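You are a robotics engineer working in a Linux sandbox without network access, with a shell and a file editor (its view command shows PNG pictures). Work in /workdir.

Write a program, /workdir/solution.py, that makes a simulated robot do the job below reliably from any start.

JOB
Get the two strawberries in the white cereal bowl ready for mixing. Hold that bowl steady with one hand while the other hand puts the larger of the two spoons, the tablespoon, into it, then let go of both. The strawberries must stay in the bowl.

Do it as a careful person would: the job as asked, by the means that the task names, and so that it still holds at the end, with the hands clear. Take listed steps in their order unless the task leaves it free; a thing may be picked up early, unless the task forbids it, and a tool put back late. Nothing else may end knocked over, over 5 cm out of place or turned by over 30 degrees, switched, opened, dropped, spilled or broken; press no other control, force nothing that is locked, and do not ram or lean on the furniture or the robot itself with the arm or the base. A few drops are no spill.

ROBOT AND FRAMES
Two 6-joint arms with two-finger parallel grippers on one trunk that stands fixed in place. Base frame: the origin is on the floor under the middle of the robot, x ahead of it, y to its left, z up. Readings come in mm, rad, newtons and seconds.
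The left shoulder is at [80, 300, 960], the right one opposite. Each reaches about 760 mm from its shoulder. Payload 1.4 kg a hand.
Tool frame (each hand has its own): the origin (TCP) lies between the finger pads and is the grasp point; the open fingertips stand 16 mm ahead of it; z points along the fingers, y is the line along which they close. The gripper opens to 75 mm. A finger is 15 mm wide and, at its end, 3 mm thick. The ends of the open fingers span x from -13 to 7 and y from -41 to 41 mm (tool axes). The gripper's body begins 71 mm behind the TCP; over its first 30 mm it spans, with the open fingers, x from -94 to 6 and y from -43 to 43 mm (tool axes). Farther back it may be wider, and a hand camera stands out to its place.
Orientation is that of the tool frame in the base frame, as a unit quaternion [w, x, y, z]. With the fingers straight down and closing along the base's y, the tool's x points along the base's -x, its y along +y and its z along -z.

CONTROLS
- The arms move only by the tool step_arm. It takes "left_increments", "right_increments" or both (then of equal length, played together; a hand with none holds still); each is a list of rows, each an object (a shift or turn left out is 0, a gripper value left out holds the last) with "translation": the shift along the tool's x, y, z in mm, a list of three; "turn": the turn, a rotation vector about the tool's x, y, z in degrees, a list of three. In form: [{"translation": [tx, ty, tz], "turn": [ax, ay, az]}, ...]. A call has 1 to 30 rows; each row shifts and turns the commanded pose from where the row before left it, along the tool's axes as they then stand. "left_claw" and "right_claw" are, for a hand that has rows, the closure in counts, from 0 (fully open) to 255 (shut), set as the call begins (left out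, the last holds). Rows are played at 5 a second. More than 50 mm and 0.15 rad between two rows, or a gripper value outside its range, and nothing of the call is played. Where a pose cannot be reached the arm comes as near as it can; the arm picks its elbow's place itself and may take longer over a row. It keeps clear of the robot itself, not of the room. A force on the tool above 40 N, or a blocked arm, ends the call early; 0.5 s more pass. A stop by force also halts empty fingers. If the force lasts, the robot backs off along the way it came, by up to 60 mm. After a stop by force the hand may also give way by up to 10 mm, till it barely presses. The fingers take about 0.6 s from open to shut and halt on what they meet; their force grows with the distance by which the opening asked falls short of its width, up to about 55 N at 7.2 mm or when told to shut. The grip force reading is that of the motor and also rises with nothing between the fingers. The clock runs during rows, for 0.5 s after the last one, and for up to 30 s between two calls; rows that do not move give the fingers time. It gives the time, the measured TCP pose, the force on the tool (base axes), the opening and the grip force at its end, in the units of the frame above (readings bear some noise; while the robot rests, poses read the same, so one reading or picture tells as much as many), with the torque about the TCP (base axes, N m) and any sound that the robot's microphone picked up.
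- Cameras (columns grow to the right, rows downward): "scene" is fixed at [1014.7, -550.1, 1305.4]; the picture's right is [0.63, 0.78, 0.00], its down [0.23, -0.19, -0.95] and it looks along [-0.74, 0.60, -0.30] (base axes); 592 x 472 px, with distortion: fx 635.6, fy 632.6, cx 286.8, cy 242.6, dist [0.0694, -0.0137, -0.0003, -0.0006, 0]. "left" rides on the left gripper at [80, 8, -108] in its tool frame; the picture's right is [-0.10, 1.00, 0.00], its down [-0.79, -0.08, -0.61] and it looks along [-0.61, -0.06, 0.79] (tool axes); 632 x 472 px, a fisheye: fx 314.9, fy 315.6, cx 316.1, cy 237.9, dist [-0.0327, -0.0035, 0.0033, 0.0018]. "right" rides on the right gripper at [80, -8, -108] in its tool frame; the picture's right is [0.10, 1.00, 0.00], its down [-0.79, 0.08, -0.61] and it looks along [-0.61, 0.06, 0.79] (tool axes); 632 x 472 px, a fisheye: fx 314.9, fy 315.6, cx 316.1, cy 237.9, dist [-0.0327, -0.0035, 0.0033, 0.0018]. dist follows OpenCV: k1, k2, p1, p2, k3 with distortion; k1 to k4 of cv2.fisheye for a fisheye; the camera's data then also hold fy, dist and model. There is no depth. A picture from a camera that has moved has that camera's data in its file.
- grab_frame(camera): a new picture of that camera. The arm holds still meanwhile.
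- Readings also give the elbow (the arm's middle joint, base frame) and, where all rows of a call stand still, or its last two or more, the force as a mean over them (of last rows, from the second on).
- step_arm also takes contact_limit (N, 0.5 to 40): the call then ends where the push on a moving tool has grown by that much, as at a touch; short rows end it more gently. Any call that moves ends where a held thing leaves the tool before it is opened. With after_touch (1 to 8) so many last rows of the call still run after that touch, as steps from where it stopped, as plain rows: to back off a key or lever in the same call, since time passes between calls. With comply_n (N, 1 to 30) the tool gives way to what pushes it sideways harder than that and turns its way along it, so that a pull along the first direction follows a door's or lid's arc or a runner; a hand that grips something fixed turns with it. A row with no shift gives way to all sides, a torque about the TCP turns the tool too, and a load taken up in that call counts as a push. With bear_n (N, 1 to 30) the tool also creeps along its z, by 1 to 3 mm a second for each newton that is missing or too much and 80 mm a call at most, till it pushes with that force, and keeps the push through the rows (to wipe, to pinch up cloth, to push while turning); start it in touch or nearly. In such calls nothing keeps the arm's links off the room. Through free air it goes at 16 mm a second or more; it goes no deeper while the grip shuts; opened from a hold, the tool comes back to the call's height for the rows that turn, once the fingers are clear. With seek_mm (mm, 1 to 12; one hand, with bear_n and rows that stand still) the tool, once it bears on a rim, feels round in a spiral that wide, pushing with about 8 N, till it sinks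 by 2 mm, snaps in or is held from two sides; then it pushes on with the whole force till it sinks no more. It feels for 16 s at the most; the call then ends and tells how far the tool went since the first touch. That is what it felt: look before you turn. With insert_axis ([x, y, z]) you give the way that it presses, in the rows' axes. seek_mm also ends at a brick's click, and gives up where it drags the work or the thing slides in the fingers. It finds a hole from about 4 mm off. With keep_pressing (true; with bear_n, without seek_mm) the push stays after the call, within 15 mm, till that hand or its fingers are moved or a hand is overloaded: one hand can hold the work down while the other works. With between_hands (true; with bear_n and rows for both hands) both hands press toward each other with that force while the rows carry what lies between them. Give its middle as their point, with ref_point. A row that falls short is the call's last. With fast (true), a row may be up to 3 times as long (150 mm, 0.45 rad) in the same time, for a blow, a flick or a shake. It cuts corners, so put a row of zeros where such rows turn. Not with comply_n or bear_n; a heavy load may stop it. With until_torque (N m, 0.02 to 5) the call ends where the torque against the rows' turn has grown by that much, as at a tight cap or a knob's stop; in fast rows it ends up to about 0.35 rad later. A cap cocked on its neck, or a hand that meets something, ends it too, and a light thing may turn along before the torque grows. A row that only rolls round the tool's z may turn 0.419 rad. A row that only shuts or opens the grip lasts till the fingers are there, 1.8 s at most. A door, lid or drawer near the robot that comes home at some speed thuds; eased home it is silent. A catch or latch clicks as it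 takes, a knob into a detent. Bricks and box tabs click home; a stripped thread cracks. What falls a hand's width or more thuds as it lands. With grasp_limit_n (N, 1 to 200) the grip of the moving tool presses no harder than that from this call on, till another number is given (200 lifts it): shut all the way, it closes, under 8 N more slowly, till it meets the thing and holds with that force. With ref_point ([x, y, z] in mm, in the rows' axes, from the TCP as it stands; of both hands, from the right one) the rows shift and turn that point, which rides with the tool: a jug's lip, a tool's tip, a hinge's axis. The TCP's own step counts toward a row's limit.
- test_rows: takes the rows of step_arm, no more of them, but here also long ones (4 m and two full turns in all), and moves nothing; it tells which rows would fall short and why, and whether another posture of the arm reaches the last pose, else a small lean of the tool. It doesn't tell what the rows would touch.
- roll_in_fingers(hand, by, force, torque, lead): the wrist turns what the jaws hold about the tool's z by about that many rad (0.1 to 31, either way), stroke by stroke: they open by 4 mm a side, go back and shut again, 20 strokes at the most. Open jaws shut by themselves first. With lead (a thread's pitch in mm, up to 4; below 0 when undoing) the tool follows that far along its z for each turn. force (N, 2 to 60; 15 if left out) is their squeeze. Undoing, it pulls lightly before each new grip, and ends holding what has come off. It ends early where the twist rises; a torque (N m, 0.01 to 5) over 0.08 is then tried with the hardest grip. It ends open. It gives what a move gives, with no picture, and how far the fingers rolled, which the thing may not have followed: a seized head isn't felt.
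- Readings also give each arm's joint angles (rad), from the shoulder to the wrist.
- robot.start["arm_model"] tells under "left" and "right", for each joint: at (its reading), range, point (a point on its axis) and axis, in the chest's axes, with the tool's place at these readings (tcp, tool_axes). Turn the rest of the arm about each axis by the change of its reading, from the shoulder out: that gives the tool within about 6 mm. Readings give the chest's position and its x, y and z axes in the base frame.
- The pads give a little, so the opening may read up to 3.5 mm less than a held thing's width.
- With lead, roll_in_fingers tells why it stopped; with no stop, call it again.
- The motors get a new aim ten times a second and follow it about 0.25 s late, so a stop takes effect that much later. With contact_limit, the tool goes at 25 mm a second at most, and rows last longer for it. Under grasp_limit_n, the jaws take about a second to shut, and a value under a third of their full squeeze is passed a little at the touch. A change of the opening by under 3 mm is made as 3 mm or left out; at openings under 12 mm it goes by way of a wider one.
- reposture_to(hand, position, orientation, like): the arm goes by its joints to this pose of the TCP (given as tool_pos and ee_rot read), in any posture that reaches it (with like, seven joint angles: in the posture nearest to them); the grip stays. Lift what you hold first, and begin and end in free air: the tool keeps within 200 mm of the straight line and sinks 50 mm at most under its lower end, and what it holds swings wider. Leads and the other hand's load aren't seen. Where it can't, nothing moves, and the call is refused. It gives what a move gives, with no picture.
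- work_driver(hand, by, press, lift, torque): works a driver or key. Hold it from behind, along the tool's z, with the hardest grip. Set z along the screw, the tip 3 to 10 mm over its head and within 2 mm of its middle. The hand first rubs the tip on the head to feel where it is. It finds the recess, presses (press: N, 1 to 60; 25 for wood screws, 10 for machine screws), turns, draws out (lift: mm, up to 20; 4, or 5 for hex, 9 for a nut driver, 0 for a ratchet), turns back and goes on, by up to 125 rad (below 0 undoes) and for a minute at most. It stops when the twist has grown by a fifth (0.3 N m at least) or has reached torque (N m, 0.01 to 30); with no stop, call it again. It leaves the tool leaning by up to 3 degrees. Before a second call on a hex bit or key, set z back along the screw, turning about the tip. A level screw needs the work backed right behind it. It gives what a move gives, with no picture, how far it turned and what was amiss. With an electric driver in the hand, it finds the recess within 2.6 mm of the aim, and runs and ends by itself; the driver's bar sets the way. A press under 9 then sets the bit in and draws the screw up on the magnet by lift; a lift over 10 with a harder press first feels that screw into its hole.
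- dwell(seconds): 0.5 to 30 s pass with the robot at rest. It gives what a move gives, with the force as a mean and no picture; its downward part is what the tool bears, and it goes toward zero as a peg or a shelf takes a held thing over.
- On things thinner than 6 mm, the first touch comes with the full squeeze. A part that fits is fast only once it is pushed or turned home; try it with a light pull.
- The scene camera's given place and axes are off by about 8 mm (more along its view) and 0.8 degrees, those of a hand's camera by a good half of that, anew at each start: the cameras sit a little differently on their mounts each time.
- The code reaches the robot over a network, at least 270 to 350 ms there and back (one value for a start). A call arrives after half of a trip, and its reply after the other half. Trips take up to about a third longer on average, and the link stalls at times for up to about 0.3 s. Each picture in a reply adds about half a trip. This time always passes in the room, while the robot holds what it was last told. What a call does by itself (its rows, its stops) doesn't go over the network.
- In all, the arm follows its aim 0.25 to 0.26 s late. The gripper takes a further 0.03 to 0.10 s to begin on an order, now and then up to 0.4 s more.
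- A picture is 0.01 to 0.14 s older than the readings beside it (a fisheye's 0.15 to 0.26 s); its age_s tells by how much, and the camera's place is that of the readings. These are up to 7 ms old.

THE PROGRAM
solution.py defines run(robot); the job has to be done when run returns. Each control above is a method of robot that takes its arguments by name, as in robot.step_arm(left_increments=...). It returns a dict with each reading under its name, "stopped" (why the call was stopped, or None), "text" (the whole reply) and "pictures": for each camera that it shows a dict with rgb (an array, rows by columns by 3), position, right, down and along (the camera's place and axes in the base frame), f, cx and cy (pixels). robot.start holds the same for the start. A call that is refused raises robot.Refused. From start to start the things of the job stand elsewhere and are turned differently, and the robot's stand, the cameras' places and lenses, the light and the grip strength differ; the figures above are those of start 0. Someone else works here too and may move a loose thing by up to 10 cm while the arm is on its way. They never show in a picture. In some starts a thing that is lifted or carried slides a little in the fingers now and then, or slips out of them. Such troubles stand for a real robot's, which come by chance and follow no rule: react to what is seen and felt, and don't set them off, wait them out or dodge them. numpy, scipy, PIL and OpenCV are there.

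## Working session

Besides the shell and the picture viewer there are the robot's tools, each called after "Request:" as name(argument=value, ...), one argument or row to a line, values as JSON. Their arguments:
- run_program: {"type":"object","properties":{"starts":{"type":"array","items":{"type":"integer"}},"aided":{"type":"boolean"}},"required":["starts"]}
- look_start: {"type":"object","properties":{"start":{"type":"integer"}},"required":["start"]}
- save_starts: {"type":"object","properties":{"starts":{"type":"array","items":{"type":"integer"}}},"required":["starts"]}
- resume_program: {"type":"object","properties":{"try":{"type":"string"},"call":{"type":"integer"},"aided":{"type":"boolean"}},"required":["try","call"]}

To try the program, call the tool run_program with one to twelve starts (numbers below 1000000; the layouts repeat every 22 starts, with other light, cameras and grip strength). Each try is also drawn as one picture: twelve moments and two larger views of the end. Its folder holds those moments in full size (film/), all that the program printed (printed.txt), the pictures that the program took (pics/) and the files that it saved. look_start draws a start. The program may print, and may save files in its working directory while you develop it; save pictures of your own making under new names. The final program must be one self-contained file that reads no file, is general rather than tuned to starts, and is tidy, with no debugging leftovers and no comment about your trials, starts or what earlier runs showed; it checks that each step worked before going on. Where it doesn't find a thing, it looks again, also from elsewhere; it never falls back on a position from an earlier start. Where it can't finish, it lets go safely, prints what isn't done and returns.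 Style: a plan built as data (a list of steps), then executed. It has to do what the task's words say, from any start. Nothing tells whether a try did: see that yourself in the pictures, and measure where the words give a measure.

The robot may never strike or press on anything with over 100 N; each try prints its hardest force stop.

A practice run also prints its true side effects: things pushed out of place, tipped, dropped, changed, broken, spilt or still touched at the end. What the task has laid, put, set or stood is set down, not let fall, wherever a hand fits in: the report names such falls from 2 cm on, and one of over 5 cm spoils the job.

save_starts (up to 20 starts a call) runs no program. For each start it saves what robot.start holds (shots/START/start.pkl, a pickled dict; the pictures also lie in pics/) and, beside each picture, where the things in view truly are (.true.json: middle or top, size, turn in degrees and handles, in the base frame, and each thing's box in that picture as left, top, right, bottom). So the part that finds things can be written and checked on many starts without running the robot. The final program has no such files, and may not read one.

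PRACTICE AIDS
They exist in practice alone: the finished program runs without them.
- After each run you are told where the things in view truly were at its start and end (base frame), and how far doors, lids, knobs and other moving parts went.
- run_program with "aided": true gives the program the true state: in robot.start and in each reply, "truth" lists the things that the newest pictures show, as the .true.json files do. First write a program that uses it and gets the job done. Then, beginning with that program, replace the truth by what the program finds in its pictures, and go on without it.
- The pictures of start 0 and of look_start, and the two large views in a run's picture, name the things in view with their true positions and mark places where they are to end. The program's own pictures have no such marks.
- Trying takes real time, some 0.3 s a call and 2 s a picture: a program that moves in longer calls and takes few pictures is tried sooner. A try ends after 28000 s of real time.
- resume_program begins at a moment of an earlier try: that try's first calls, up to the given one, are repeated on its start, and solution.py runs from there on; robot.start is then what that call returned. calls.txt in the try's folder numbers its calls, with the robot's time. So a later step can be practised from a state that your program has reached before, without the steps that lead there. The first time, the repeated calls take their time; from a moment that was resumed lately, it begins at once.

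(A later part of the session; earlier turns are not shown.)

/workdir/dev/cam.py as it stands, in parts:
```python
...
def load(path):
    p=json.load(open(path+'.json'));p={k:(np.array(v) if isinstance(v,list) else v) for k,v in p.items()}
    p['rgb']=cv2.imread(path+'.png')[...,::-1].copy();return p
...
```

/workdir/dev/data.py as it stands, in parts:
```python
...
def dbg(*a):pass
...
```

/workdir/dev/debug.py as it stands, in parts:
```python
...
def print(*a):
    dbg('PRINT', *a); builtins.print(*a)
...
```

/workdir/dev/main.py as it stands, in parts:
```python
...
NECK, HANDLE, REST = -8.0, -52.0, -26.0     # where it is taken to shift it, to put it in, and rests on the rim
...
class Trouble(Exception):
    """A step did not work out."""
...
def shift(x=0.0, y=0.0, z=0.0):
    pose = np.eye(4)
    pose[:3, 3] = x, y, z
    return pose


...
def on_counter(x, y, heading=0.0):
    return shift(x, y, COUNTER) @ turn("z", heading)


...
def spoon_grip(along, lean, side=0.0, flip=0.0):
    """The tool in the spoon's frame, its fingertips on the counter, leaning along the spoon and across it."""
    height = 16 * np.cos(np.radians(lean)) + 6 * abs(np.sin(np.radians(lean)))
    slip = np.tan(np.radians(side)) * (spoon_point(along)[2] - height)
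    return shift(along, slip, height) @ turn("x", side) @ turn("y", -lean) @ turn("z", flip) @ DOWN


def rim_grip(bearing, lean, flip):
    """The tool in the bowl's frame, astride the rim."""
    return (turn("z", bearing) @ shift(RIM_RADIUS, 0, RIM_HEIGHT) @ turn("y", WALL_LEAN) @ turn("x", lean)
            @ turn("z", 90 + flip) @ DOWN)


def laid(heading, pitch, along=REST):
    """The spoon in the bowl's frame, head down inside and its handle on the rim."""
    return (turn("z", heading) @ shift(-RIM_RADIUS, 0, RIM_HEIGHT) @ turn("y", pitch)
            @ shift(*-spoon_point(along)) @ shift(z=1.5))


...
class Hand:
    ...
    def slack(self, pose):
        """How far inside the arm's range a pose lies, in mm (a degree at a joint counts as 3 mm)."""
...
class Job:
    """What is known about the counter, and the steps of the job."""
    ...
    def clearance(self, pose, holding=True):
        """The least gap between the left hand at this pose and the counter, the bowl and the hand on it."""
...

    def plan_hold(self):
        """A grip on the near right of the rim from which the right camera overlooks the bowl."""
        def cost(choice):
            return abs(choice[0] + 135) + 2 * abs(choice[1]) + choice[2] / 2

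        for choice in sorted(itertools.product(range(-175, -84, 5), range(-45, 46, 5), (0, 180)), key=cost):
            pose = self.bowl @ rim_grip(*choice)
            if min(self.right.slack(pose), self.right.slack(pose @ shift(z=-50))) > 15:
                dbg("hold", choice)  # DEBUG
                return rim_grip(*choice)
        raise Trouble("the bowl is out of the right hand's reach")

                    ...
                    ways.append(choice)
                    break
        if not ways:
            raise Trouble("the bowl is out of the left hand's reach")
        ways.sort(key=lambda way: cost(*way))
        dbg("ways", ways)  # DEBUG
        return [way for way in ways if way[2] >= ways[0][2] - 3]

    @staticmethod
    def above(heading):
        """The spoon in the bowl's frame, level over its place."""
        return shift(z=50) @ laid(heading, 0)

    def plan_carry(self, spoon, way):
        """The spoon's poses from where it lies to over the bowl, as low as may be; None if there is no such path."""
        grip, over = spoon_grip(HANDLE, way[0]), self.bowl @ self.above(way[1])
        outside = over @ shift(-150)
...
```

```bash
    # -- handling

    def take_spoon(self, along, lean, side=0, flip=0):
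        """Close in on the spoon, looking twice, feel for the counter and shut the fingers."""
        left, grip = self.left, spoon_grip(along, lean, side, flip)
        views = [shift(z=60) @ self.spoon @ spoon_grip(along, steeper, side, flip) for steeper in range(15, lean, 5)]
        left.travel(next((view for view in views if left.slack(view) > 8), shift(z=50) @ self.spoon @ grip))
        self.sight_spoon(along)
        left.play(left.route(left.aim, shift(z=25) @ self.spoon @ grip), **left.claw(40))
        self.sight_spoon(along)
        left.steer(shift(z=12) @ self.spoon @ grip, **left.claw(40 - min(abs(side), 20)))
        self.touch_down(self.spoon @ grip)
        dbg("touch", (np.linalg.inv(self.spoon @ grip) @ left.pose)[:3, 3], left.pose[:3, 3] - (self.spoon @ grip)[:3, 3])  # DEBUG
        self.grip, self.trail = grip, [left.pose]
        left.fingers(0, FORCE)
        left.look()  # DEBUG
        if abs(left.width - 2 * np.interp(along, SPOON[:, 0], SPOON[:, 1]) + 1) > 4.5:
            raise Trouble("the fingers missed the tablespoon's edges")

    def touch_down(self, pose):
        """Sink till the fingertips rest on the counter: the soft arm then stays behind its command."""
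        left = self.left
        left.steer(shift(z=-3) @ pose, 6)
        for _ in range(3):
            height = left.pose[2, 3]
            left.move(shift(z=-5) @ left.aim, 5)
            if height - left.pose[2, 3] < 2:
                break

    def carry(self, path, least):
        """Lead the spoon along a path, checking on the way that the fingers stay `least` mm apart."""
        for part in (path[:3], path[3:]):
            self.trail += [pose @ self.grip for pose in part]
            self.left.play([pose @ self.grip for pose in part])
            self.left.look()  # DEBUG
            if self.left.width < least:
                raise Trouble("the tablespoon slipped")

    def let_go_safely(self):
        """Take a spoon that is still held back to where it lay, open both hands and lift them clear."""
        for action in (self.put_back, self.release_spoon, self.release_bowl):
            try:
                action()
            except (Trouble, self.robot.Refused) as trouble:
                print("While letting go:", trouble)

    def put_back(self):
        if self.trail and 1.2 < self.left.width < 25:
            nearest = int(np.argmin([np.linalg.norm(pose - self.left.pose) for pose in self.trail]))
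            self.left.move(self.trail[nearest])
            self.left.play(self.trail[nearest::-1])

    # -- the steps

    def find_bowl(self):
        self.left.rise()
        self.right.rise()
        self.bowl = on_counter(*self.locate(self.right, self.see_bowl, self.bowl_hints(), "the bowl")[:2, 3])
        self.hold = self.plan_hold()

    def find_counter_edge(self):
        x = self.bowl[0, 3]
        for back, y in ((150, 170), (210, 220), (100, 120), (270, 170)):
            if self.edge is not None:
                break
            self.left.travel(shift(min(x - back, 460), y, COUNTER + 170) @ turn("y", -20) @ DOWN, **self.left.claw(75))
            picture = self.left.look()
            picture.hide_bowl(self.bowl)
            self.edge = find_edge(picture, x)
            dbg("edge", self.edge)  # DEBUG
        if self.edge is None:
            raise Trouble("the counter's edge is not to be seen")
        self.ways = self.plan_ways()

    def find_spoon(self):
        self.spoon = self.locate(self.left, self.see_spoon, self.spoon_hints(), "the tablespoon")

    def lay_spoon_handy(self):
        """If the spoon can't be taken by its handle as it lies, shift and turn it on the counter."""
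        for _ in range(4):
            if self.way_for(self.spoon, 8):
                return
            choice, path = self.plan_shift()
            self.take_spoon(*choice)
            self.carry(path, 1.2)
            self.spoon = flattened(path[-1])
            self.left.move(shift(z=-5) @ self.spoon @ self.grip, 6)
            self.release_spoon()
            self.find_spoon()
        raise Trouble("the tablespoon could not be laid handy")

    def hold_bowl(self):
        right = self.right
        right.travel(self.bowl @ self.hold @ shift(z=-60))
        self.bowl = self.sight_bowl()
        right.steer(self.bowl @ self.hold @ shift(z=-28), **right.claw(40))
        self.bowl = self.sight_bowl()
        right.steer(self.bowl @ self.hold @ shift(z=-6), 6)
        right.steer(self.bowl @ self.hold @ shift(z=-1), 6)
        dbg("at rim", (np.linalg.inv(self.bowl @ self.hold) @ right.pose)[:3, 3])  # DEBUG
        right.fingers(0, 10)
        if not 2.5 < right.width < 12:
            raise Trouble("the fingers missed the bowl's rim")
        self.seen_bowl = self.sight_bowl()
        self.bowl = on_counter(*apply(self.seen_bowl, (0, 0, RIM_HEIGHT))[:2])

    def bring_spoon(self):
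        way = self.way_for(self.spoon)
        if way is None:
            raise Trouble("the tablespoon does not lie handy")
        dbg("way", way)  # DEBUG
        path = self.plan_carry(self.spoon, way)
        self.take_spoon(HANDLE, way[0])
        self.goal = laid(*way[1:])
        self.carry(path, 7)

    def lay_spoon_in(self):
        left = self.left
        rim = apply(self.seen_bowl, (0, 0, RIM_HEIGHT))
        goal = shift(*rim) @ shift(z=-RIM_HEIGHT) @ self.goal
        for height in (18, -3):
            left.move(shift(z=height) @ goal @ np.linalg.inv(self.sight_carried()) @ left.aim, 7)
            if left.width < 7:
                raise Trouble("the tablespoon slipped")
        self.sight_carried()  # DEBUG
        self.scene()  # DEBUG
        if not 2.5 < left.reading["right_grip_width"] < 12:
            raise Trouble("the bowl slipped from the right hand")

    def release_spoon(self):
        left, self.trail = self.left, []
        if left.width < 45:
            left.fingers(46)
            left.move(shift(z=15) @ left.aim @ shift(z=-40), 10)
        left.rise()

    def release_bowl(self):
        right = self.right
        if right.width < 45:
            right.fingers(46)
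            right.move(right.aim @ shift(z=-50), 10)
        right.rise()

    def check_result(self):
        self.left.point_at(on_counter(self.edge + 80, self.bowl[1, 3] + 400))
        self.find_bowl()
        picture = self.right.look()
        self.bowl = fit(bowl_match, picture, self.bowl, (6, 6, 6, 2.5, 2.5, 0))[0]
        if not self.see_spoon_in_bowl(picture):
            dbg("NOT IN")  # DEBUG
        self.scene()  # DEBUG


FORCE = 200
PLAN = [
    ("find the bowl", Job.find_bowl),
    ("find the counter's edge", Job.find_counter_edge),
    ("find the tablespoon", Job.find_spoon),
    ("lay the tablespoon handy", Job.lay_spoon_handy),
    ("hold the bowl", Job.hold_bowl),
    ("bring the tablespoon over the bowl", Job.bring_spoon),
    ("lay the tablespoon in the bowl", Job.lay_spoon_in),
    ("let go of the tablespoon", Job.release_spoon),
    ("let go of the bowl", Job.release_bowl),
    ("check the result", Job.check_result),
]


def run(robot):
    job = Job(robot)
    for _ in range(6):
        for done, (name, step) in enumerate(PLAN):
            try:
                step(job)
            except (Trouble, robot.Refused) as trouble:
                print(f"Could not {name}: {trouble}.")
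                job.let_go_safely()
                break
        else:
            print("Done: the tablespoon is in the bowl with the strawberries.")
            return
    print("Not done:", "; ".join(name for name, _ in PLAN[done:]))
E
cat > build.sh <<'E'
cd /workdir/dev
if [ "$1" = final ]; then grep -v '# DEBUG' main.py > ../solution.py; else cat main.py debug.py > ../solution.py; fi
python -c "import ast;ast.parse(open('/workdir/solution.py').read())"
E
bash build.sh
python - <<'E'
s=open('/workdir/dev/data.py').read()
s=s.replace("exec(open('/workdir/dev/core.py').read()+open('/workdir/dev/vision.py').read())","exec(open('/workdir/dev/main.py').read())\ndef dbg(*a):pass\nOUTLINES=SPOON_CURVES")
s=s.replace("p.hide_hand(P,w,5)","p.hide_hand(H(P,w),5)").replace("p.L,p.R,p.cam,p.tag,p.P=Lp,Rp,c,t,P","p.L,p.R,p.cam,p.tag,p.P,p.w=Lp,Rp,c,t,P,e[5:]")
open('/workdir/dev/data.py','w').write(s)
E
cat > t_plan.py <<'E'
from data import *
import data,time,sys
msgs=[]
data.dbg=lambda *a:msgs.append(a)
for i in range(22):
    class Rb: start=pickle.load(open(f'/workdir/shots/{i}/start.pkl','rb'))
    T=things(json.load(open(f'/workdir/shots/{i}/pics/000_scene.true.json'))['things'])
    j=Job(Rb);j.bowl=bpose(T['dessert bowl']);j.edge=j.bowl[0,3]-155;j.spoon=spose(T['tablespoon']);msgs.clear();t0=time.time()
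    try:
        j.hold=j.plan_hold();j.ways=j.plan_ways()
        for k in range(4):
            w=j.way_for(j.spoon,8)
            if w: break
            c,path=j.plan_shift();j.spoon=flattened(path[-1])
    except Trouble as e: w=e
    print(i,T['dessert bowl']['centre'][:2],T['tablespoon']['centre'][:2],T['tablespoon']['yaw'],msgs[0][1],j.ways[:1],[(m[1],m[2],round(m[3]),m[4]) for m in msgs if m[0]=='shift'],w,round(time.time()-t0,1))
E
python t_plan.py
```

```text
0 [600.0, -100.0] [513.0, 151.0] -126.0 (-135, 20, 0) [(60, -52, 20)] [((-8.0, 20, 15, 0), -10, 116, 0.3)] (60, -52, 20) 0.4
1 [500.0, -150.0] [532.0, 95.0] -137.0 (-135, 0, 0) [(51, -62, 20)] [((-8.0, -5, 10, 0), -40, 97, 0.3)] (51, -62, 20) 0.3
2 [500.0, -100.0] [468.0, 227.0] -129.0 (-135, 0, 0) [(45, -62, 20)] [((8, 0, 0, 0), -50, 79, 0)] (45, -62, 20) 0.3
3 [500.0, -50.0] [472.0, 190.0] -65.0 (-135, 0, 0) [(42, -62, 20)] [] (42, -62, 20) 0.0
4 [500.0, -100.0] [518.0, 73.0] 39.0 (-135, 0, 0) [(45, -62, 20)] [((-8.0, 40, 0, 0), -10, -49, 0)] (45, -62, 20) 0.3
5 [500.0, -50.0] [494.0, 200.0] -16.0 (-135, 0, 0) [(42, -62, 20)] [] (42, -62, 20) 0.0
6 [450.0, -150.0] [510.0, 81.0] -89.0 (-135, 0, 0) [(42, -57, 20)] [] (42, -57, 20) 0.0
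7 [500.0, -100.0] [473.0, 105.0] -136.0 (-135, 0, 0) [(45, -62, 20)] [((-8.0, 5, 5, 0), -10, 126, 0.3)] (45, -62, 20) 0.3
8 [450.0, -150.0] [385.0, 180.0] -82.0 (-135, 0, 0) [(42, -57, 20)] [] (42, -57, 20) 0.0
9 [500.0, -150.0] [431.0, 180.0] 170.0 (-135, 0, 0) [(51, -62, 20)] [((-8.0, -5, 0, 180), 50, -120, 0)] (48, -62, 17) 0.3
10 [500.0, -150.0] [459.0, 51.0] -10.0 (-135, 0, 0) [(51, -62, 20)] [] (51, -62, 20) 0.0
11 [450.0, -150.0] [379.0, 148.0] 78.0 (-135, 0, 0) [(42, -57, 20)] [((-8.0, 0, 0, 0), -10, -88, 0)] (42, -57, 20) 0.3
12 [550.0, -100.0] [470.0, 188.0] 18.0 (-145, 0, 0) [(54, -62, 20)] [] (54, -62, 20) 0.1
13 [500.0, -50.0] [482.0, 137.0] 54.0 (-135, 0, 0) [(42, -62, 20)] [((-8.0, 25, 0, 0), -10, -64, 0)] (42, -62, 20) 0.3
14 [500.0, -150.0] [488.0, 67.0] 172.0 (-135, 0, 0) [(51, -62, 20)] [((-8.0, -20, 0, 180), 80, -92, 0), ((-8.0, 5, 0, 0), -10, -90, 0)] (51, -62, 20) 0.6
15 [500.0, -50.0] [420.0, 220.0] 174.0 (-135, 0, 0) [(42, -62, 20)] [((-8.0, 0, 0, 180), -70, 116, 0)] (42, -62, 20) 0.4
16 [500.0, -100.0] [422.0, 202.0] -62.0 (-135, 0, 0) [(45, -62, 20)] [] (45, -62, 20) 0.0
17 [500.0, -150.0] [433.0, 124.0] -88.0 (-135, 0, 0) [(51, -62, 20)] [((-8.0, 5, 0, 0), -10, 78, 0)] (51, -62, 20) 0.3
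18 [500.0, -100.0] [456.0, 232.0] -152.0 (-135, 0, 0) [(45, -62, 20)] [((-8.0, -5, 0, 180), 50, -158, 0)] (45, -62, 20) 0.3
19 [600.0, -200.0] [550.0, 121.0] 101.0 (-165, 0, 0) [(72, -72, 11)] [((-8.0, -20, 0, 0), 110, 9, 0), ((-8.0, -20, 0, 0), 110, 0, 0), ((-8.0, -20, 0, 0), 110, 0, 0), ((-8.0, -20, 0, 0), 110, 0, 0)] None 1.4
20 [550.0, -50.0] [481.0, 121.0] -30.0 (-150, 0, 0) [(48, -62, 20)] [] (48, -62, 20) 0.0
21 [500.0, -100.0] [418.0, 117.0] -48.0 (-135, 0, 0) [(45, -62, 20)] [] (45, -62, 20) 0.0
```

```bash
cd /workdir/dev && cat > t.py <<'E'
from data import *
import data
class Rb: start=pickle.load(open(f'/workdir/shots/19/start.pkl','rb'))
j=Job(Rb);j.bowl=on_counter(600,-200);j.edge=445;j.hold=j.plan_hold()
for az,ln in((-165,0),(-135,20),(-135,25),(-135,30),(-150,10),(-150,15),(-120,30)):
    p=j.bowl@rim_grip(az,ln,0);print(az,ln,round(j.right.slack(p)),round(j.right.slack(p@shift(z=-50))))
for lean in(54,60,66,72):
  for hd in(-42,-52,-62,-72):
    g=spoon_grip(HANDLE,lean)
    print(lean,hd,[(pi,round(j.left.slack(j.bowl@laid(hd,pi)@g)),round(j.clearance(j.bowl@laid(hd,pi)@g))) for pi in(20,14,8)],round(j.left.slack(j.bowl@j.above(hd)@g)),round(j.clearance(j.bowl@j.above(hd)@g)))
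for lean in (60,66,72):
    print(lean,[(dx,round(j.left.slack(on_counter(445+dx,220,-10)@spoon_grip(HANDLE,lean))),round(j.clearance(on_counter(445+dx,220,-10)@spoon_grip(HANDLE,lean)))) for dx in(115,125,135)])
E
python t.py
```

```text
-165 0 40 18
-135 20 46 36
-135 25 58 51
-135 30 71 65
-150 10 37 22
-150 15 44 30
-120 30 64 62
54 -42 [(20, -55, -33), (14, -28, -32), (8, -2, -26)] 11 -29
54 -52 [(20, -58, -18), (14, -32, -18), (8, -5, -21)] 7 -16
54 -62 [(20, -68, -4), (14, -43, -3), (8, -18, -7)] -6 5
54 -72 [(20, -85, 13), (14, -62, 11), (8, -39, 11)] -29 28
60 -42 [(20, -29, -32), (14, -2, -26), (8, 24, -33)] 36 -25
60 -52 [(20, -32, -19), (14, -6, -21), (8, 20, -27)] 32 -12
60 -62 [(20, -44, -3), (14, -18, -7), (8, 6, -7)] 17 10
60 -72 [(20, -62, 11), (14, -39, 11), (8, -17, 15)] -7 32
66 -42 [(20, -3, -26), (14, 23, -34), (8, 48, -39)] 59 -19
66 -52 [(20, -7, -21), (14, 19, -27), (8, 44, -25)] 55 -6
66 -62 [(20, -19, -7), (14, 6, -7), (8, 29, -2)] 40 15
66 -72 [(20, -40, 11), (14, -17, 15), (8, 5, 20)] 15 36
72 -42 [(20, 23, -34), (14, 48, -40), (8, 71, -30)] 81 -11
72 -52 [(20, 19, -27), (14, 43, -25), (8, 66, -17)] 76 0
72 -62 [(20, 5, -7), (14, 29, -3), (8, 51, 5)] 61 19
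72 -72 [(20, -18, 15), (14, 5, 20), (8, 25, 14)] 35 40
60 [(115, 102, 30), (125, 111, 30), (135, 120, 30)]
66 [(115, 79, 25), (125, 89, 25), (135, 98, 25)]
72 [(115, 59, 19), (125, 69, 19), (135, 78, 19)]
```

```bash
cd /workdir/dev && python - <<'E'
s=open('main.py').read()
old=s[s.index("    def plan_hold(self):"):s.index("    @staticmethod")]
new='''    def plan_hold(self, way):
        """A grip on the near right of the rim, clear of the left hand, from which the camera overlooks the bowl."""
        def cost(choice):
            return abs(choice[0] + 135) + 1.5 * abs(choice[1]) + choice[2] / 2

        for choice in sorted(itertools.product(range(-175, -84, 5), range(-45, 46, 5), (0, 180)), key=cost):
            self.hold = rim_grip(*choice)
            pose = self.bowl @ self.hold
            if min(self.right.slack(pose), self.right.slack(pose @ shift(z=-50))) > 15 and self.reaches(way, True):
                dbg("hold", choice)  # DEBUG
                return
        raise Trouble("the bowl is out of the right hand's reach")

    def reaches(self, way, holding):
        """Whether the left hand can lay the spoon in by this way."""
        lean, heading, pitch = way
        poses = [self.bowl @ spoon @ spoon_grip(HANDLE, lean) for spoon in (laid(heading, pitch), self.above(heading))]
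        return all(self.left.slack(pose) > 15 and self.clearance(pose, holding) > 15 for pose in poses)

    def plan_ways(self):
        """Choose the hold on the bowl and, for each lean of the left fingers, the best lie of the spoon in it."""
        def cost(way):
            return 0.5 * abs(way[0] - 42) + 0.3 * abs(way[1] + 62) + 2 * (20 - way[2])

        ways = sorted(itertools.product(range(27, 73, 3), range(-92, -16, 5), (20, 17, 14, 11, 8)), key=cost)
        best = next((way for way in ways if self.reaches(way, False)), None)
        if best is None:
            raise Trouble("the bowl is out of the left hand's reach")
        self.plan_hold(best)
        by_lean = {}
        for way in ways:
            if way[0] not in by_lean and way[2] >= best[2] - 3 and self.reaches(way, True):
                by_lean[way[0]] = way
        self.ways = list(by_lean.values())
        dbg("ways", self.ways)  # DEBUG

'''
s=s.replace(old,new)
s=s.replace('''        self.hold = self.plan_hold()
''','').replace('''        self.ways = self.plan_ways()
''','').replace('''    ("find the tablespoon", Job.find_spoon),''','''    ("find a way to reach the bowl with both hands", Job.plan_ways),
    ("find the tablespoon", Job.find_spoon),''')
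open('main.py','w').write(s)
s=open('t_plan.py').read().replace("j.hold=j.plan_hold();j.ways=j.plan_ways()","j.plan_ways()")
open('t_plan.py','w').write(s)
E
python t_plan.py | awk 'NR==1||NR==13||NR==20||NR==21'; bash build.sh
```

```text
0 [600.0, -100.0] [513.0, 151.0] -126.0 (-135, 20, 0) [(60, -52, 20)] [((-8.0, 20, 15, 0), -10, 116, 0.3)] (60, -52, 20) 0.4
12 [550.0, -100.0] [470.0, 188.0] 18.0 (-135, 5, 0) [(54, -62, 20)] [] (54, -62, 20) 0.1
19 [600.0, -200.0] [550.0, 121.0] 101.0 (-135, 15, 0) [(72, -52, 20)] [((-8.0, -20, 0, 0), 110, 9, 0), ((-8.0, -20, 0, 0), 110, 0, 0), ((-8.0, -20, 0, 0), 110, 0, 0), ((-8.0, -20, 0, 0), 110, 0, 0)] None 1.3
20 [550.0, -50.0] [481.0, 121.0] -30.0 (-140, 5, 0) [(48, -62, 20)] [] (48, -62, 20) 0.0
```

Request:
run_program(
  starts=[71,77],
  aided=true,
)

```text
start 71: the program ran to its end; ended at 87 s after 47 calls; force stops 0; side effects: none; picture: runs/008_start71/film.png
truly, at the start (base frame, mm): tablespoon middle [494.0, 200.0, 910.0], turned -16.0 degrees; dessert bowl middle [500.0, -50.0, 934.0], turned -90.0 degrees; strawberry middle [482.0, -57.0, 921.0], turned -62.0 degrees; left island cupboard door middle [429.0, 229.0, 511.0], turned to 0.0 degrees (shut 0.0, open 108.0); right island cupboard door middle [429.0, -129.0, 511.0], turned to 0.0 degrees (shut 0.0, open 108.0)
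truly, at the end (base frame, mm): tablespoon middle [486.0, -5.0, 955.0], turned -65.0 degrees; dessert bowl middle [500.0, -51.0, 934.0], turned -92.0 degrees; strawberry middle [485.0, -64.0, 921.0], turned -72.0 degrees; strawberry middle [515.0, -37.0, 921.0], turned -76.0 degrees; strawberry slice middle [772.0, 14.0, 964.0], turned -121.0 degrees; strawberry slice middle [766.0, 57.0, 958.0], turned 0.0 degrees; strawberry slice middle [776.0, 34.0, 956.0], turned 68.0 degrees; strawberry slice middle [796.0, 20.0, 958.0], turned 11.0 degrees; strawberry slice middle [777.0, 73.0, 956.0], turned 157.0 degrees; strawberry slice middle [803.0, 19.0, 942.0], turned -104.0 degrees; strawberry slice middle [804.0, 59.0, 959.0], turned -82.0 degrees; strawberry slice middle [790.0, 88.0, 950.0], turned -47.0 degrees; strawberry slice middle [816.0, 22.0, 955.0], turned -32.0 degrees; glass bowl middle [807.0, 54.0, 943.0], turned -90.0 degrees; cutting board middle [800.0, 50.0, 909.0], turned -90.0 degrees; strawberry slice middle [822.0, 45.0, 960.0], turned 126.0 degrees
truly, parts that move: left island cupboard door turns from 0 (shut) to 108 (open) degrees: 0 at the start, 0 to 0 on the way, 0 at the end; right island cupboard door turns from 0 (shut) to 108 (open) degrees: 0 at the start, 0 to 0 on the way, 0 at the end
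Done: the tablespoon is in the bowl with the strawberries.

start 77: the program ran to its end; ended at 121 s after 64 calls; force stops 0; side effects: none; picture: runs/008_start77/film.png
truly, at the start (base frame, mm): tablespoon middle [379.0, 148.0, 910.0], turned 78.0 degrees; dessert bowl middle [450.0, -150.0, 934.0], turned -90.0 degrees; strawberry middle [432.0, -157.0, 921.0], turned -62.0 degrees; strawberry middle [466.0, -136.0, 921.0], turned -79.0 degrees; top cutlery unit drawer middle [578.0, 532.0, 780.0], slid to 0.0 (shut 0.0, open 475.0)
truly, at the end (base frame, mm): tablespoon middle [434.0, -115.0, 963.0], turned -56.0 degrees; dessert bowl middle [451.0, -152.0, 934.0], turned -93.0 degrees; strawberry middle [446.0, -166.0, 923.0], turned -69.0 degrees; strawberry middle [466.0, -138.0, 921.0], turned -85.0 degrees; strawberry slice middle [722.0, -86.0, 964.0], turned -121.0 degrees; strawberry slice middle [727.0, -27.0, 956.0], turned 157.0 degrees; strawberry slice middle [754.0, -41.0, 959.0], turned -82.0 degrees; glass bowl middle [757.0, -46.0, 943.0], turned -90.0 degrees; cutting board middle [750.0, -50.0, 909.0], turned -90.0 degrees; strawberry slice middle [757.0, -18.0, 956.0], turned 110.0 degrees; strawberry slice middle [772.0, -55.0, 960.0], turned 126.0 degrees; strawberry slice middle [785.0, -48.0, 970.0], turned -155.0 degrees; strawberry slice middle [787.0, -31.0, 955.0], turned 4.0 degrees; strawberry slice middle [794.0, -34.0, 960.0], turned 86.0 degrees
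truly, parts that move: top cutlery unit drawer slides from 0 (shut) to 475 (open) mm: 0 at the start, 0 to 0 on the way, 0 at the end; clamshell lid turns from 0 (shut) to 180 (open) degrees: 180 at the start, 180 to 180 on the way, 180 at the end; left island cupboard door turns from 0 (shut) to 108 (open) degrees: 0 at the start, 0 to 0 on the way, 0 at the end
Done: the tablespoon is in the bowl with the strawberries.
```

```bash
cd /workdir/runs && cut -c1-210 008_start77/dbg.txt | sed 's/<_run_code//; s/<main//'
```

```text
  c1 pic 0 scene scene<bowl_hints<find_bowl | spoon [379.0, 148.0, 910.0] y78.0 t4 |  bowl [450.0, -150.0, 934.0] y-90.0 t0
scene bowl [439.42, -142.83, 900.0] 0.65
  c2 t5 r n17 [389.9, -165.3, 1080.8] F [-3.5, -2.6, -3.0] w 75.0  {'right_claw': 0} travel<point_at<locate 
  c3 pic 1 right look<locate<find_bowl | spoon [379.0, 148.0, 910.0] y78.0 t4 |  bowl [450.0, -150.0, 934.0] y-90.0 t0
mount right [-0.57, -2.13, -6.88] 0.49
see_bowl [454.0, -156.24, 893.09] 0.6 811.11
  c4 t9 l n13 [300.7, 171.8, 1065.5] F [0.3, 0.4, -1.6] w 75.0  {'left_claw': 0} travel<find_counter_edge 
  c5 pic 2 left look<find_counter_edge | spoon [379.0, 148.0, 910.0] y78.0 t4 |  bowl [450.0, -150.0, 934.0] y-90.0 t0
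mount left [0.6, -0.99, 2.25] 0.54
edge 282.0
hold (-135, 0, 0)
ways [(45, -62, 20), (48, -62, 20), (51, -62, 20), (42, -62, 17), (54, -62, 20), (57, -62, 20), (60, -62, 20), (63, -62, 20), (66, -62, 20), (69, -62, 20), (72, -62, 20)]
  c6 pic 3 scene scene<spoon_hints<locate<find_spoon | spoon [379.0, 148.0, 910.0] y78.0 t4 |  bowl [450.0, -150.0, 934.0] y-90.0 t0
scene spoon [366.79, 160.86, 900.0] 76.85 0.57
  c7 t16 l n8 [328.4, 177.1, 1045.1] F [-3.1, 0.5, -1.5] w 75.0  {'left_claw': 0} travel<point_at<locate 
  c8 pic 4 left look<locate<find_spoon | spoon [379.0, 148.0, 910.0] y78.0 t4 |  bowl [450.0, -150.0, 934.0] y-90.0 t0
see_spoon [374.84, 149.78, 896.75] 77.08 0.39
shift (-8.0, 0, 0, 0) -10 -87.08 0 0.0
  c9 t23 l n19 [372.3, 142.2, 968.7] F [1.7, -0.2, 1.0] w 75.0   travel<take_spoon<lay_spoon_handy 
  c10 pic 5 left look<sight_spoon<take_spoon<lay_spoon_handy | spoon [379.0, 148.0, 910.0] y78.0 t4 |  bowl [450.0, -150.0, 934.0] y-90.0 t0
sight_spoon [-1.34, -1.95, 0.0] -0.33 z -2.32 0.52 True
  c11 t26 l n3 [374.3, 140.5, 946.4] F [0.1, 0.7, 1.3] w 40.0  {'left_claw': 119} take_spoon<lay_spoon_handy 
  c12 pic 6 left look<sight_spoon<take_spoon<lay_spoon_handy | spoon [379.0, 148.0, 910.0] y78.0 t4 |  bowl [450.0, -150.0, 934.0] y-90.0 t0
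sight_spoon [-0.51, -0.43, 0.0] 0.0 z -3.7 0.49 True
  c13 t28 l n4 [374.9, 140.6, 927.7] F [-3.0, 1.4, 0.5] w 40.0  {'left_claw': 119} move<steer<take_spoon 
  c14 t30 l n4 [375.6, 139.9, 916.5] F [2.4, -0.1, 5.2] w 40.0   move<steer<touch_down 
  c15 t31 l n3 [375.5, 139.5, 916.3] F [3.1, 0.9, 8.1] w 40.0   move<touch_down<take_spoon 
touch [0.29, -0.57, -0.3] [0.49, -0.41, 0.3]
  c16 t34 l n8 [367.9, 141.3, 915.8] F [0.5, 0.8, 7.6] w 6.7  {'left_claw': 255, 'grasp_limit_n': 200} fingers<take_spoon<lay_spoon_handy 
  c17 pic 7 left look<take_spoon<lay_spoon_handy | spoon [375.0, 149.0, 912.0] y78.0 t31 |  bowl [450.0, -150.0, 934.0] y-90.0 t0
  c18 t36 l n4 [376.5, 155.0, 935.6] F [1.6, -1.1, -2.5] w 1.8   carry<lay_spoon_handy 
  c19 pic 8 left look<carry<lay_spoon_handy | spoon [388.0, 161.0, 940.0] y77.0 t99 |  bowl [450.0, -150.0, 934.0] y-90.0 t0
  c20 t42 l n20 [395.7, 221.7, 940.7] F [-4.1, 0.7, -2.3] w 1.8   carry<lay_spoon_handy 
  c21 pic 9 left look<carry<lay_spoon_handy | spoon [403.0, 212.0, 945.0] y-9.0 t97 |  bowl [450.0, -150.0, 934.0] y-90.0 t0
  c22 t44 l n6 [397.2, 221.0, 917.8] F [2.6, -0.4, 4.2] w 1.8   move<lay_spoon_handy 
  c23 t46 l n4 [398.4, 230.0, 917.3] F [1.9, 1.9, 3.6] w 46.0  {'left_claw': 99, 'grasp_limit_n': 200} fingers<release_spoon<lay_spoon_handy 
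  c24 t49 l n7 [396.5, 223.0, 963.7] F [-5.6, 1.1, -3.0] w 46.0   move<release_spoon<lay_spoon_handy 
  c25 t50 l n3 [396.8, 223.0, 1001.6] F [-5.3, 2.2, -3.3] w 46.0   move<rise<release_spoon 
  c26 t52 l n4 [367.1, 229.5, 1043.9] F [4.8, -1.7, 4.1] w 75.0  {'left_claw': 0} travel<point_at<locate 
  c27 pic 10 left look<locate<find_spoon<lay_spoon_handy | spoon [409.0, 229.0, 911.0] y-13.0 t168 |  bowl [450.0, -150.0, 934.0] y-90.0 t0
see_spoon [400.91, 226.27, 889.98] -15.33 0.44
  c28 t57 r n13 [393.8, -218.2, 1024.1] F [5.9, 1.2, 3.0] w 75.0   travel<hold_bowl 
  c29 pic 11 right look<sight_bowl<hold_bowl | spoon [409.0, 229.0, 911.0] y-13.0 t168 |  bowl [450.0, -150.0, 934.0] y-90.0 t0
sight_bowl [446.29, -155.15, 893.15] [-3.0, 0.22, 0.0] 0.53 rim [446.56, -151.59, 961.06]
  c30 t60 r n6 [390.1, -206.0, 993.4] F [3.9, -0.4, 2.7] w 40.0  {'right_claw': 119} move<steer<hold_bowl 
  c31 pic 12 right look<sight_bowl<hold_bowl | spoon [409.0, 229.0, 911.0] y-13.0 t168 |  bowl [450.0, -150.0, 934.0] y-90.0 t0
sight_bowl [446.84, -153.45, 894.13] [-1.76, 2.18, -0.05] 0.49 rim [449.42, -151.36, 962.04]
  c32 t63 r n5 [395.7, -204.2, 976.4] F [-1.1, 0.5, 1.3] w 40.0   move<steer<hold_bowl 
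  c33 t65 r n3 [398.2, -202.8, 966.5] F [-1.5, -0.4, 0.2] w 40.0   move<steer<hold_bowl 
at rim [-0.21, 0.47, -0.84]
  c34 t69 r n8 [398.4, -200.3, 964.7] F [-1.1, -0.6, -1.0] w 6.0  {'right_claw': 255, 'grasp_limit_n': 10} fingers<hold_bowl 
  c35 pic 13 right look<sight_bowl<hold_bowl | spoon [409.0, 229.0, 911.0] y-13.0 t168 |  bowl [451.0, -152.0, 934.0] y-93.0 t0
sight_bowl [450.29, -154.33, 893.22] [-2.01, 1.76, -0.04] 0.46 rim [452.38, -151.95, 961.15]
way (45, -62, 20)
  c36 t72 l n5 [349.3, 239.0, 976.9] F [2.9, -2.1, 1.4] w 75.0   travel<take_spoon<bring_spoon 
  c37 pic 14 left look<sight_spoon<take_spoon<bring_spoon | spoon [409.0, 229.0, 911.0] y-13.0 t168 |  bowl [451.0, -151.0, 934.0] y-93.0 t0
sight_spoon [-0.92, 2.91, 0.0] -0.5 z -4.05 0.34 True
  c38 t75 l n7 [350.4, 242.1, 941.3] F [2.7, 0.8, 1.2] w 40.0  {'left_claw': 119} take_spoon<bring_spoon 
  c39 pic 15 left look<sight_spoon<take_spoon<bring_spoon | spoon [409.0, 229.0, 911.0] y-13.0 t168 |  bowl [451.0, -151.0, 934.0] y-93.0 t0
sight_spoon [-0.06, 4.46, 0.0] -0.9 z -1.3 0.26 False
  c40 t78 l n3 [353.7, 246.7, 931.1] F [-0.5, -0.2, 1.9] w 40.0  {'left_claw': 119} move<steer<take_spoon 
  c41 t80 l n5 [352.9, 247.4, 912.9] F [0.5, -1.4, 2.9] w 40.0   move<steer<touch_down 
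  c42 t81 l n3 [354.7, 246.5, 912.7] F [-3.1, 0.5, 7.0] w 40.0   move<touch_down<take_spoon 
touch [0.51, -0.04, 3.52] [2.04, -0.62, -2.86]
  c43 t84 l n8 [356.0, 246.5, 912.5] F [-2.5, 0.5, 5.0] w 14.7  {'left_claw': 255, 'grasp_limit_n': 200} fingers<take_spoon<bring_spoon 
  c44 pic 16 left look<take_spoon<bring_spoon | spoon [411.0, 234.0, 912.0] y-11.0 t164 |  bowl [451.0, -151.0, 934.0] y-93.0 t0
  c45 t86 l n4 [346.9, 240.7, 947.4] F [0.0, 1.2, -3.0] w 14.7   carry<bring_spoon 
  c46 pic 17 left look<carry<bring_spoon | spoon [402.0, 230.0, 944.0] y-11.0 t163 |  bowl [451.0, -151.0, 934.0] y-93.0 t0
  c47 t93 l n29 [403.1, -62.8, 1016.0] F [-3.7, 3.7, -3.2] w 14.5   carry<bring_spoon 
  c48 pic 18 left look<carry<bring_spoon | spoon [432.0, -113.0, 1009.0] y-57.0 t164 |  bowl [451.0, -151.0, 934.0] y-93.0 t0
  c49 pic 19 right look<sight_carried<lay_spoon_in | spoon [432.0, -114.0, 1009.0] y-57.0 t164 |  bowl [451.0, -151.0, 934.0] y-93.0 t0
sight_carried [427.16, -113.57, 988.77] [4.19, -2.42, -11.55] [-0.0, 0.54, -0.69] 0.17
  c50 t98 l n11 [407.3, -65.6, 990.6] F [-5.0, 5.1, -2.2] w 14.5   move<lay_spoon_in 
  c51 pic 20 right look<sight_carried<lay_spoon_in | spoon [435.0, -112.0, 964.0] y-56.0 t152 |  bowl [451.0, -151.0, 934.0] y-93.0 t0
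sight_carried [430.32, -104.42, 955.33] [2.34, 1.85, -2.47] [0.0, 7.1, -0.28] 0.13
  c52 t100 l n5 [407.5, -67.1, 987.0] F [2.0, -2.0, 8.7] w 14.5   move<lay_spoon_in 
  c53 pic 21 right look<sight_carried<lay_spoon_in | spoon [436.0, -114.0, 964.0] y-56.0 t153 |  bowl [451.0, -152.0, 934.0] y-93.0 t0
sight_carried [431.35, -106.31, 952.84] [2.07, 2.42, -2.98] [-0.0, 6.28, 0.32] 0.13
  c54 pic 22 scene scene<lay_spoon_in | spoon [436.0, -114.0, 964.0] y-56.0 t153 |  bowl [451.0, -152.0, 934.0] y-93.0 t0
  c55 t104 l n4 [406.7, -66.3, 969.2] F [0.0, 0.2, 0.7] w 46.2  {'left_claw': 99, 'grasp_limit_n': 200} fingers<release_spoon 
  c56 t106 l n7 [398.3, -53.3, 1008.2] F [-4.2, 4.4, -3.8] w 46.2   move<release_spoon 
  c57 t108 r n4 [398.6, -200.5, 964.7] F [-0.2, -0.2, 0.3] w 46.0  {'right_claw': 99, 'grasp_limit_n': 200} fingers<release_bowl 
  c58 t110 r n7 [392.4, -207.1, 1006.3] F [-0.4, 1.4, -2.2] w 46.0   move<release_bowl 
  c59 t114 l n14 [324.0, 252.7, 1044.2] F [2.9, -1.6, 2.3] w 75.0  {'left_claw': 0} travel<point_at<check_result 
  c60 pic 23 scene scene<bowl_hints<find_bowl<check_result | spoon [434.0, -115.0, 963.0] y-56.0 t157 |  bowl [451.0, -152.0, 934.0] y-93.0 t0
scene bowl [440.2, -144.43, 900.0] 0.48
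  c61 t118 r n13 [393.0, -164.0, 1079.6] F [-0.7, -1.2, -1.2] w 75.0  {'right_claw': 0} travel<point_at<locate 
  c62 pic 24 right look<locate<find_bowl<check_result | spoon [434.0, -115.0, 963.0] y-56.0 t157 |  bowl [451.0, -152.0, 934.0] y-93.0 t0
see_bowl [455.47, -158.07, 893.39] 0.58 218.15
  c63 pic 25 right look<check_result | spoon [434.0, -115.0, 963.0] y-56.0 t157 |  bowl [451.0, -152.0, 934.0] y-93.0 t0
in_bowl [431.36, -110.59, 937.41] -66.06 [0.19, -9.84, 50.11] 0.24
NOT IN
  c64 pic 26 scene scene<check_result | spoon [434.0, -115.0, 963.0] y-56.0 t157 |  bowl [451.0, -152.0, 934.0] y-93.0 t0
PRINT Done: the tablespoon is in the bowl with the strawberries.
```

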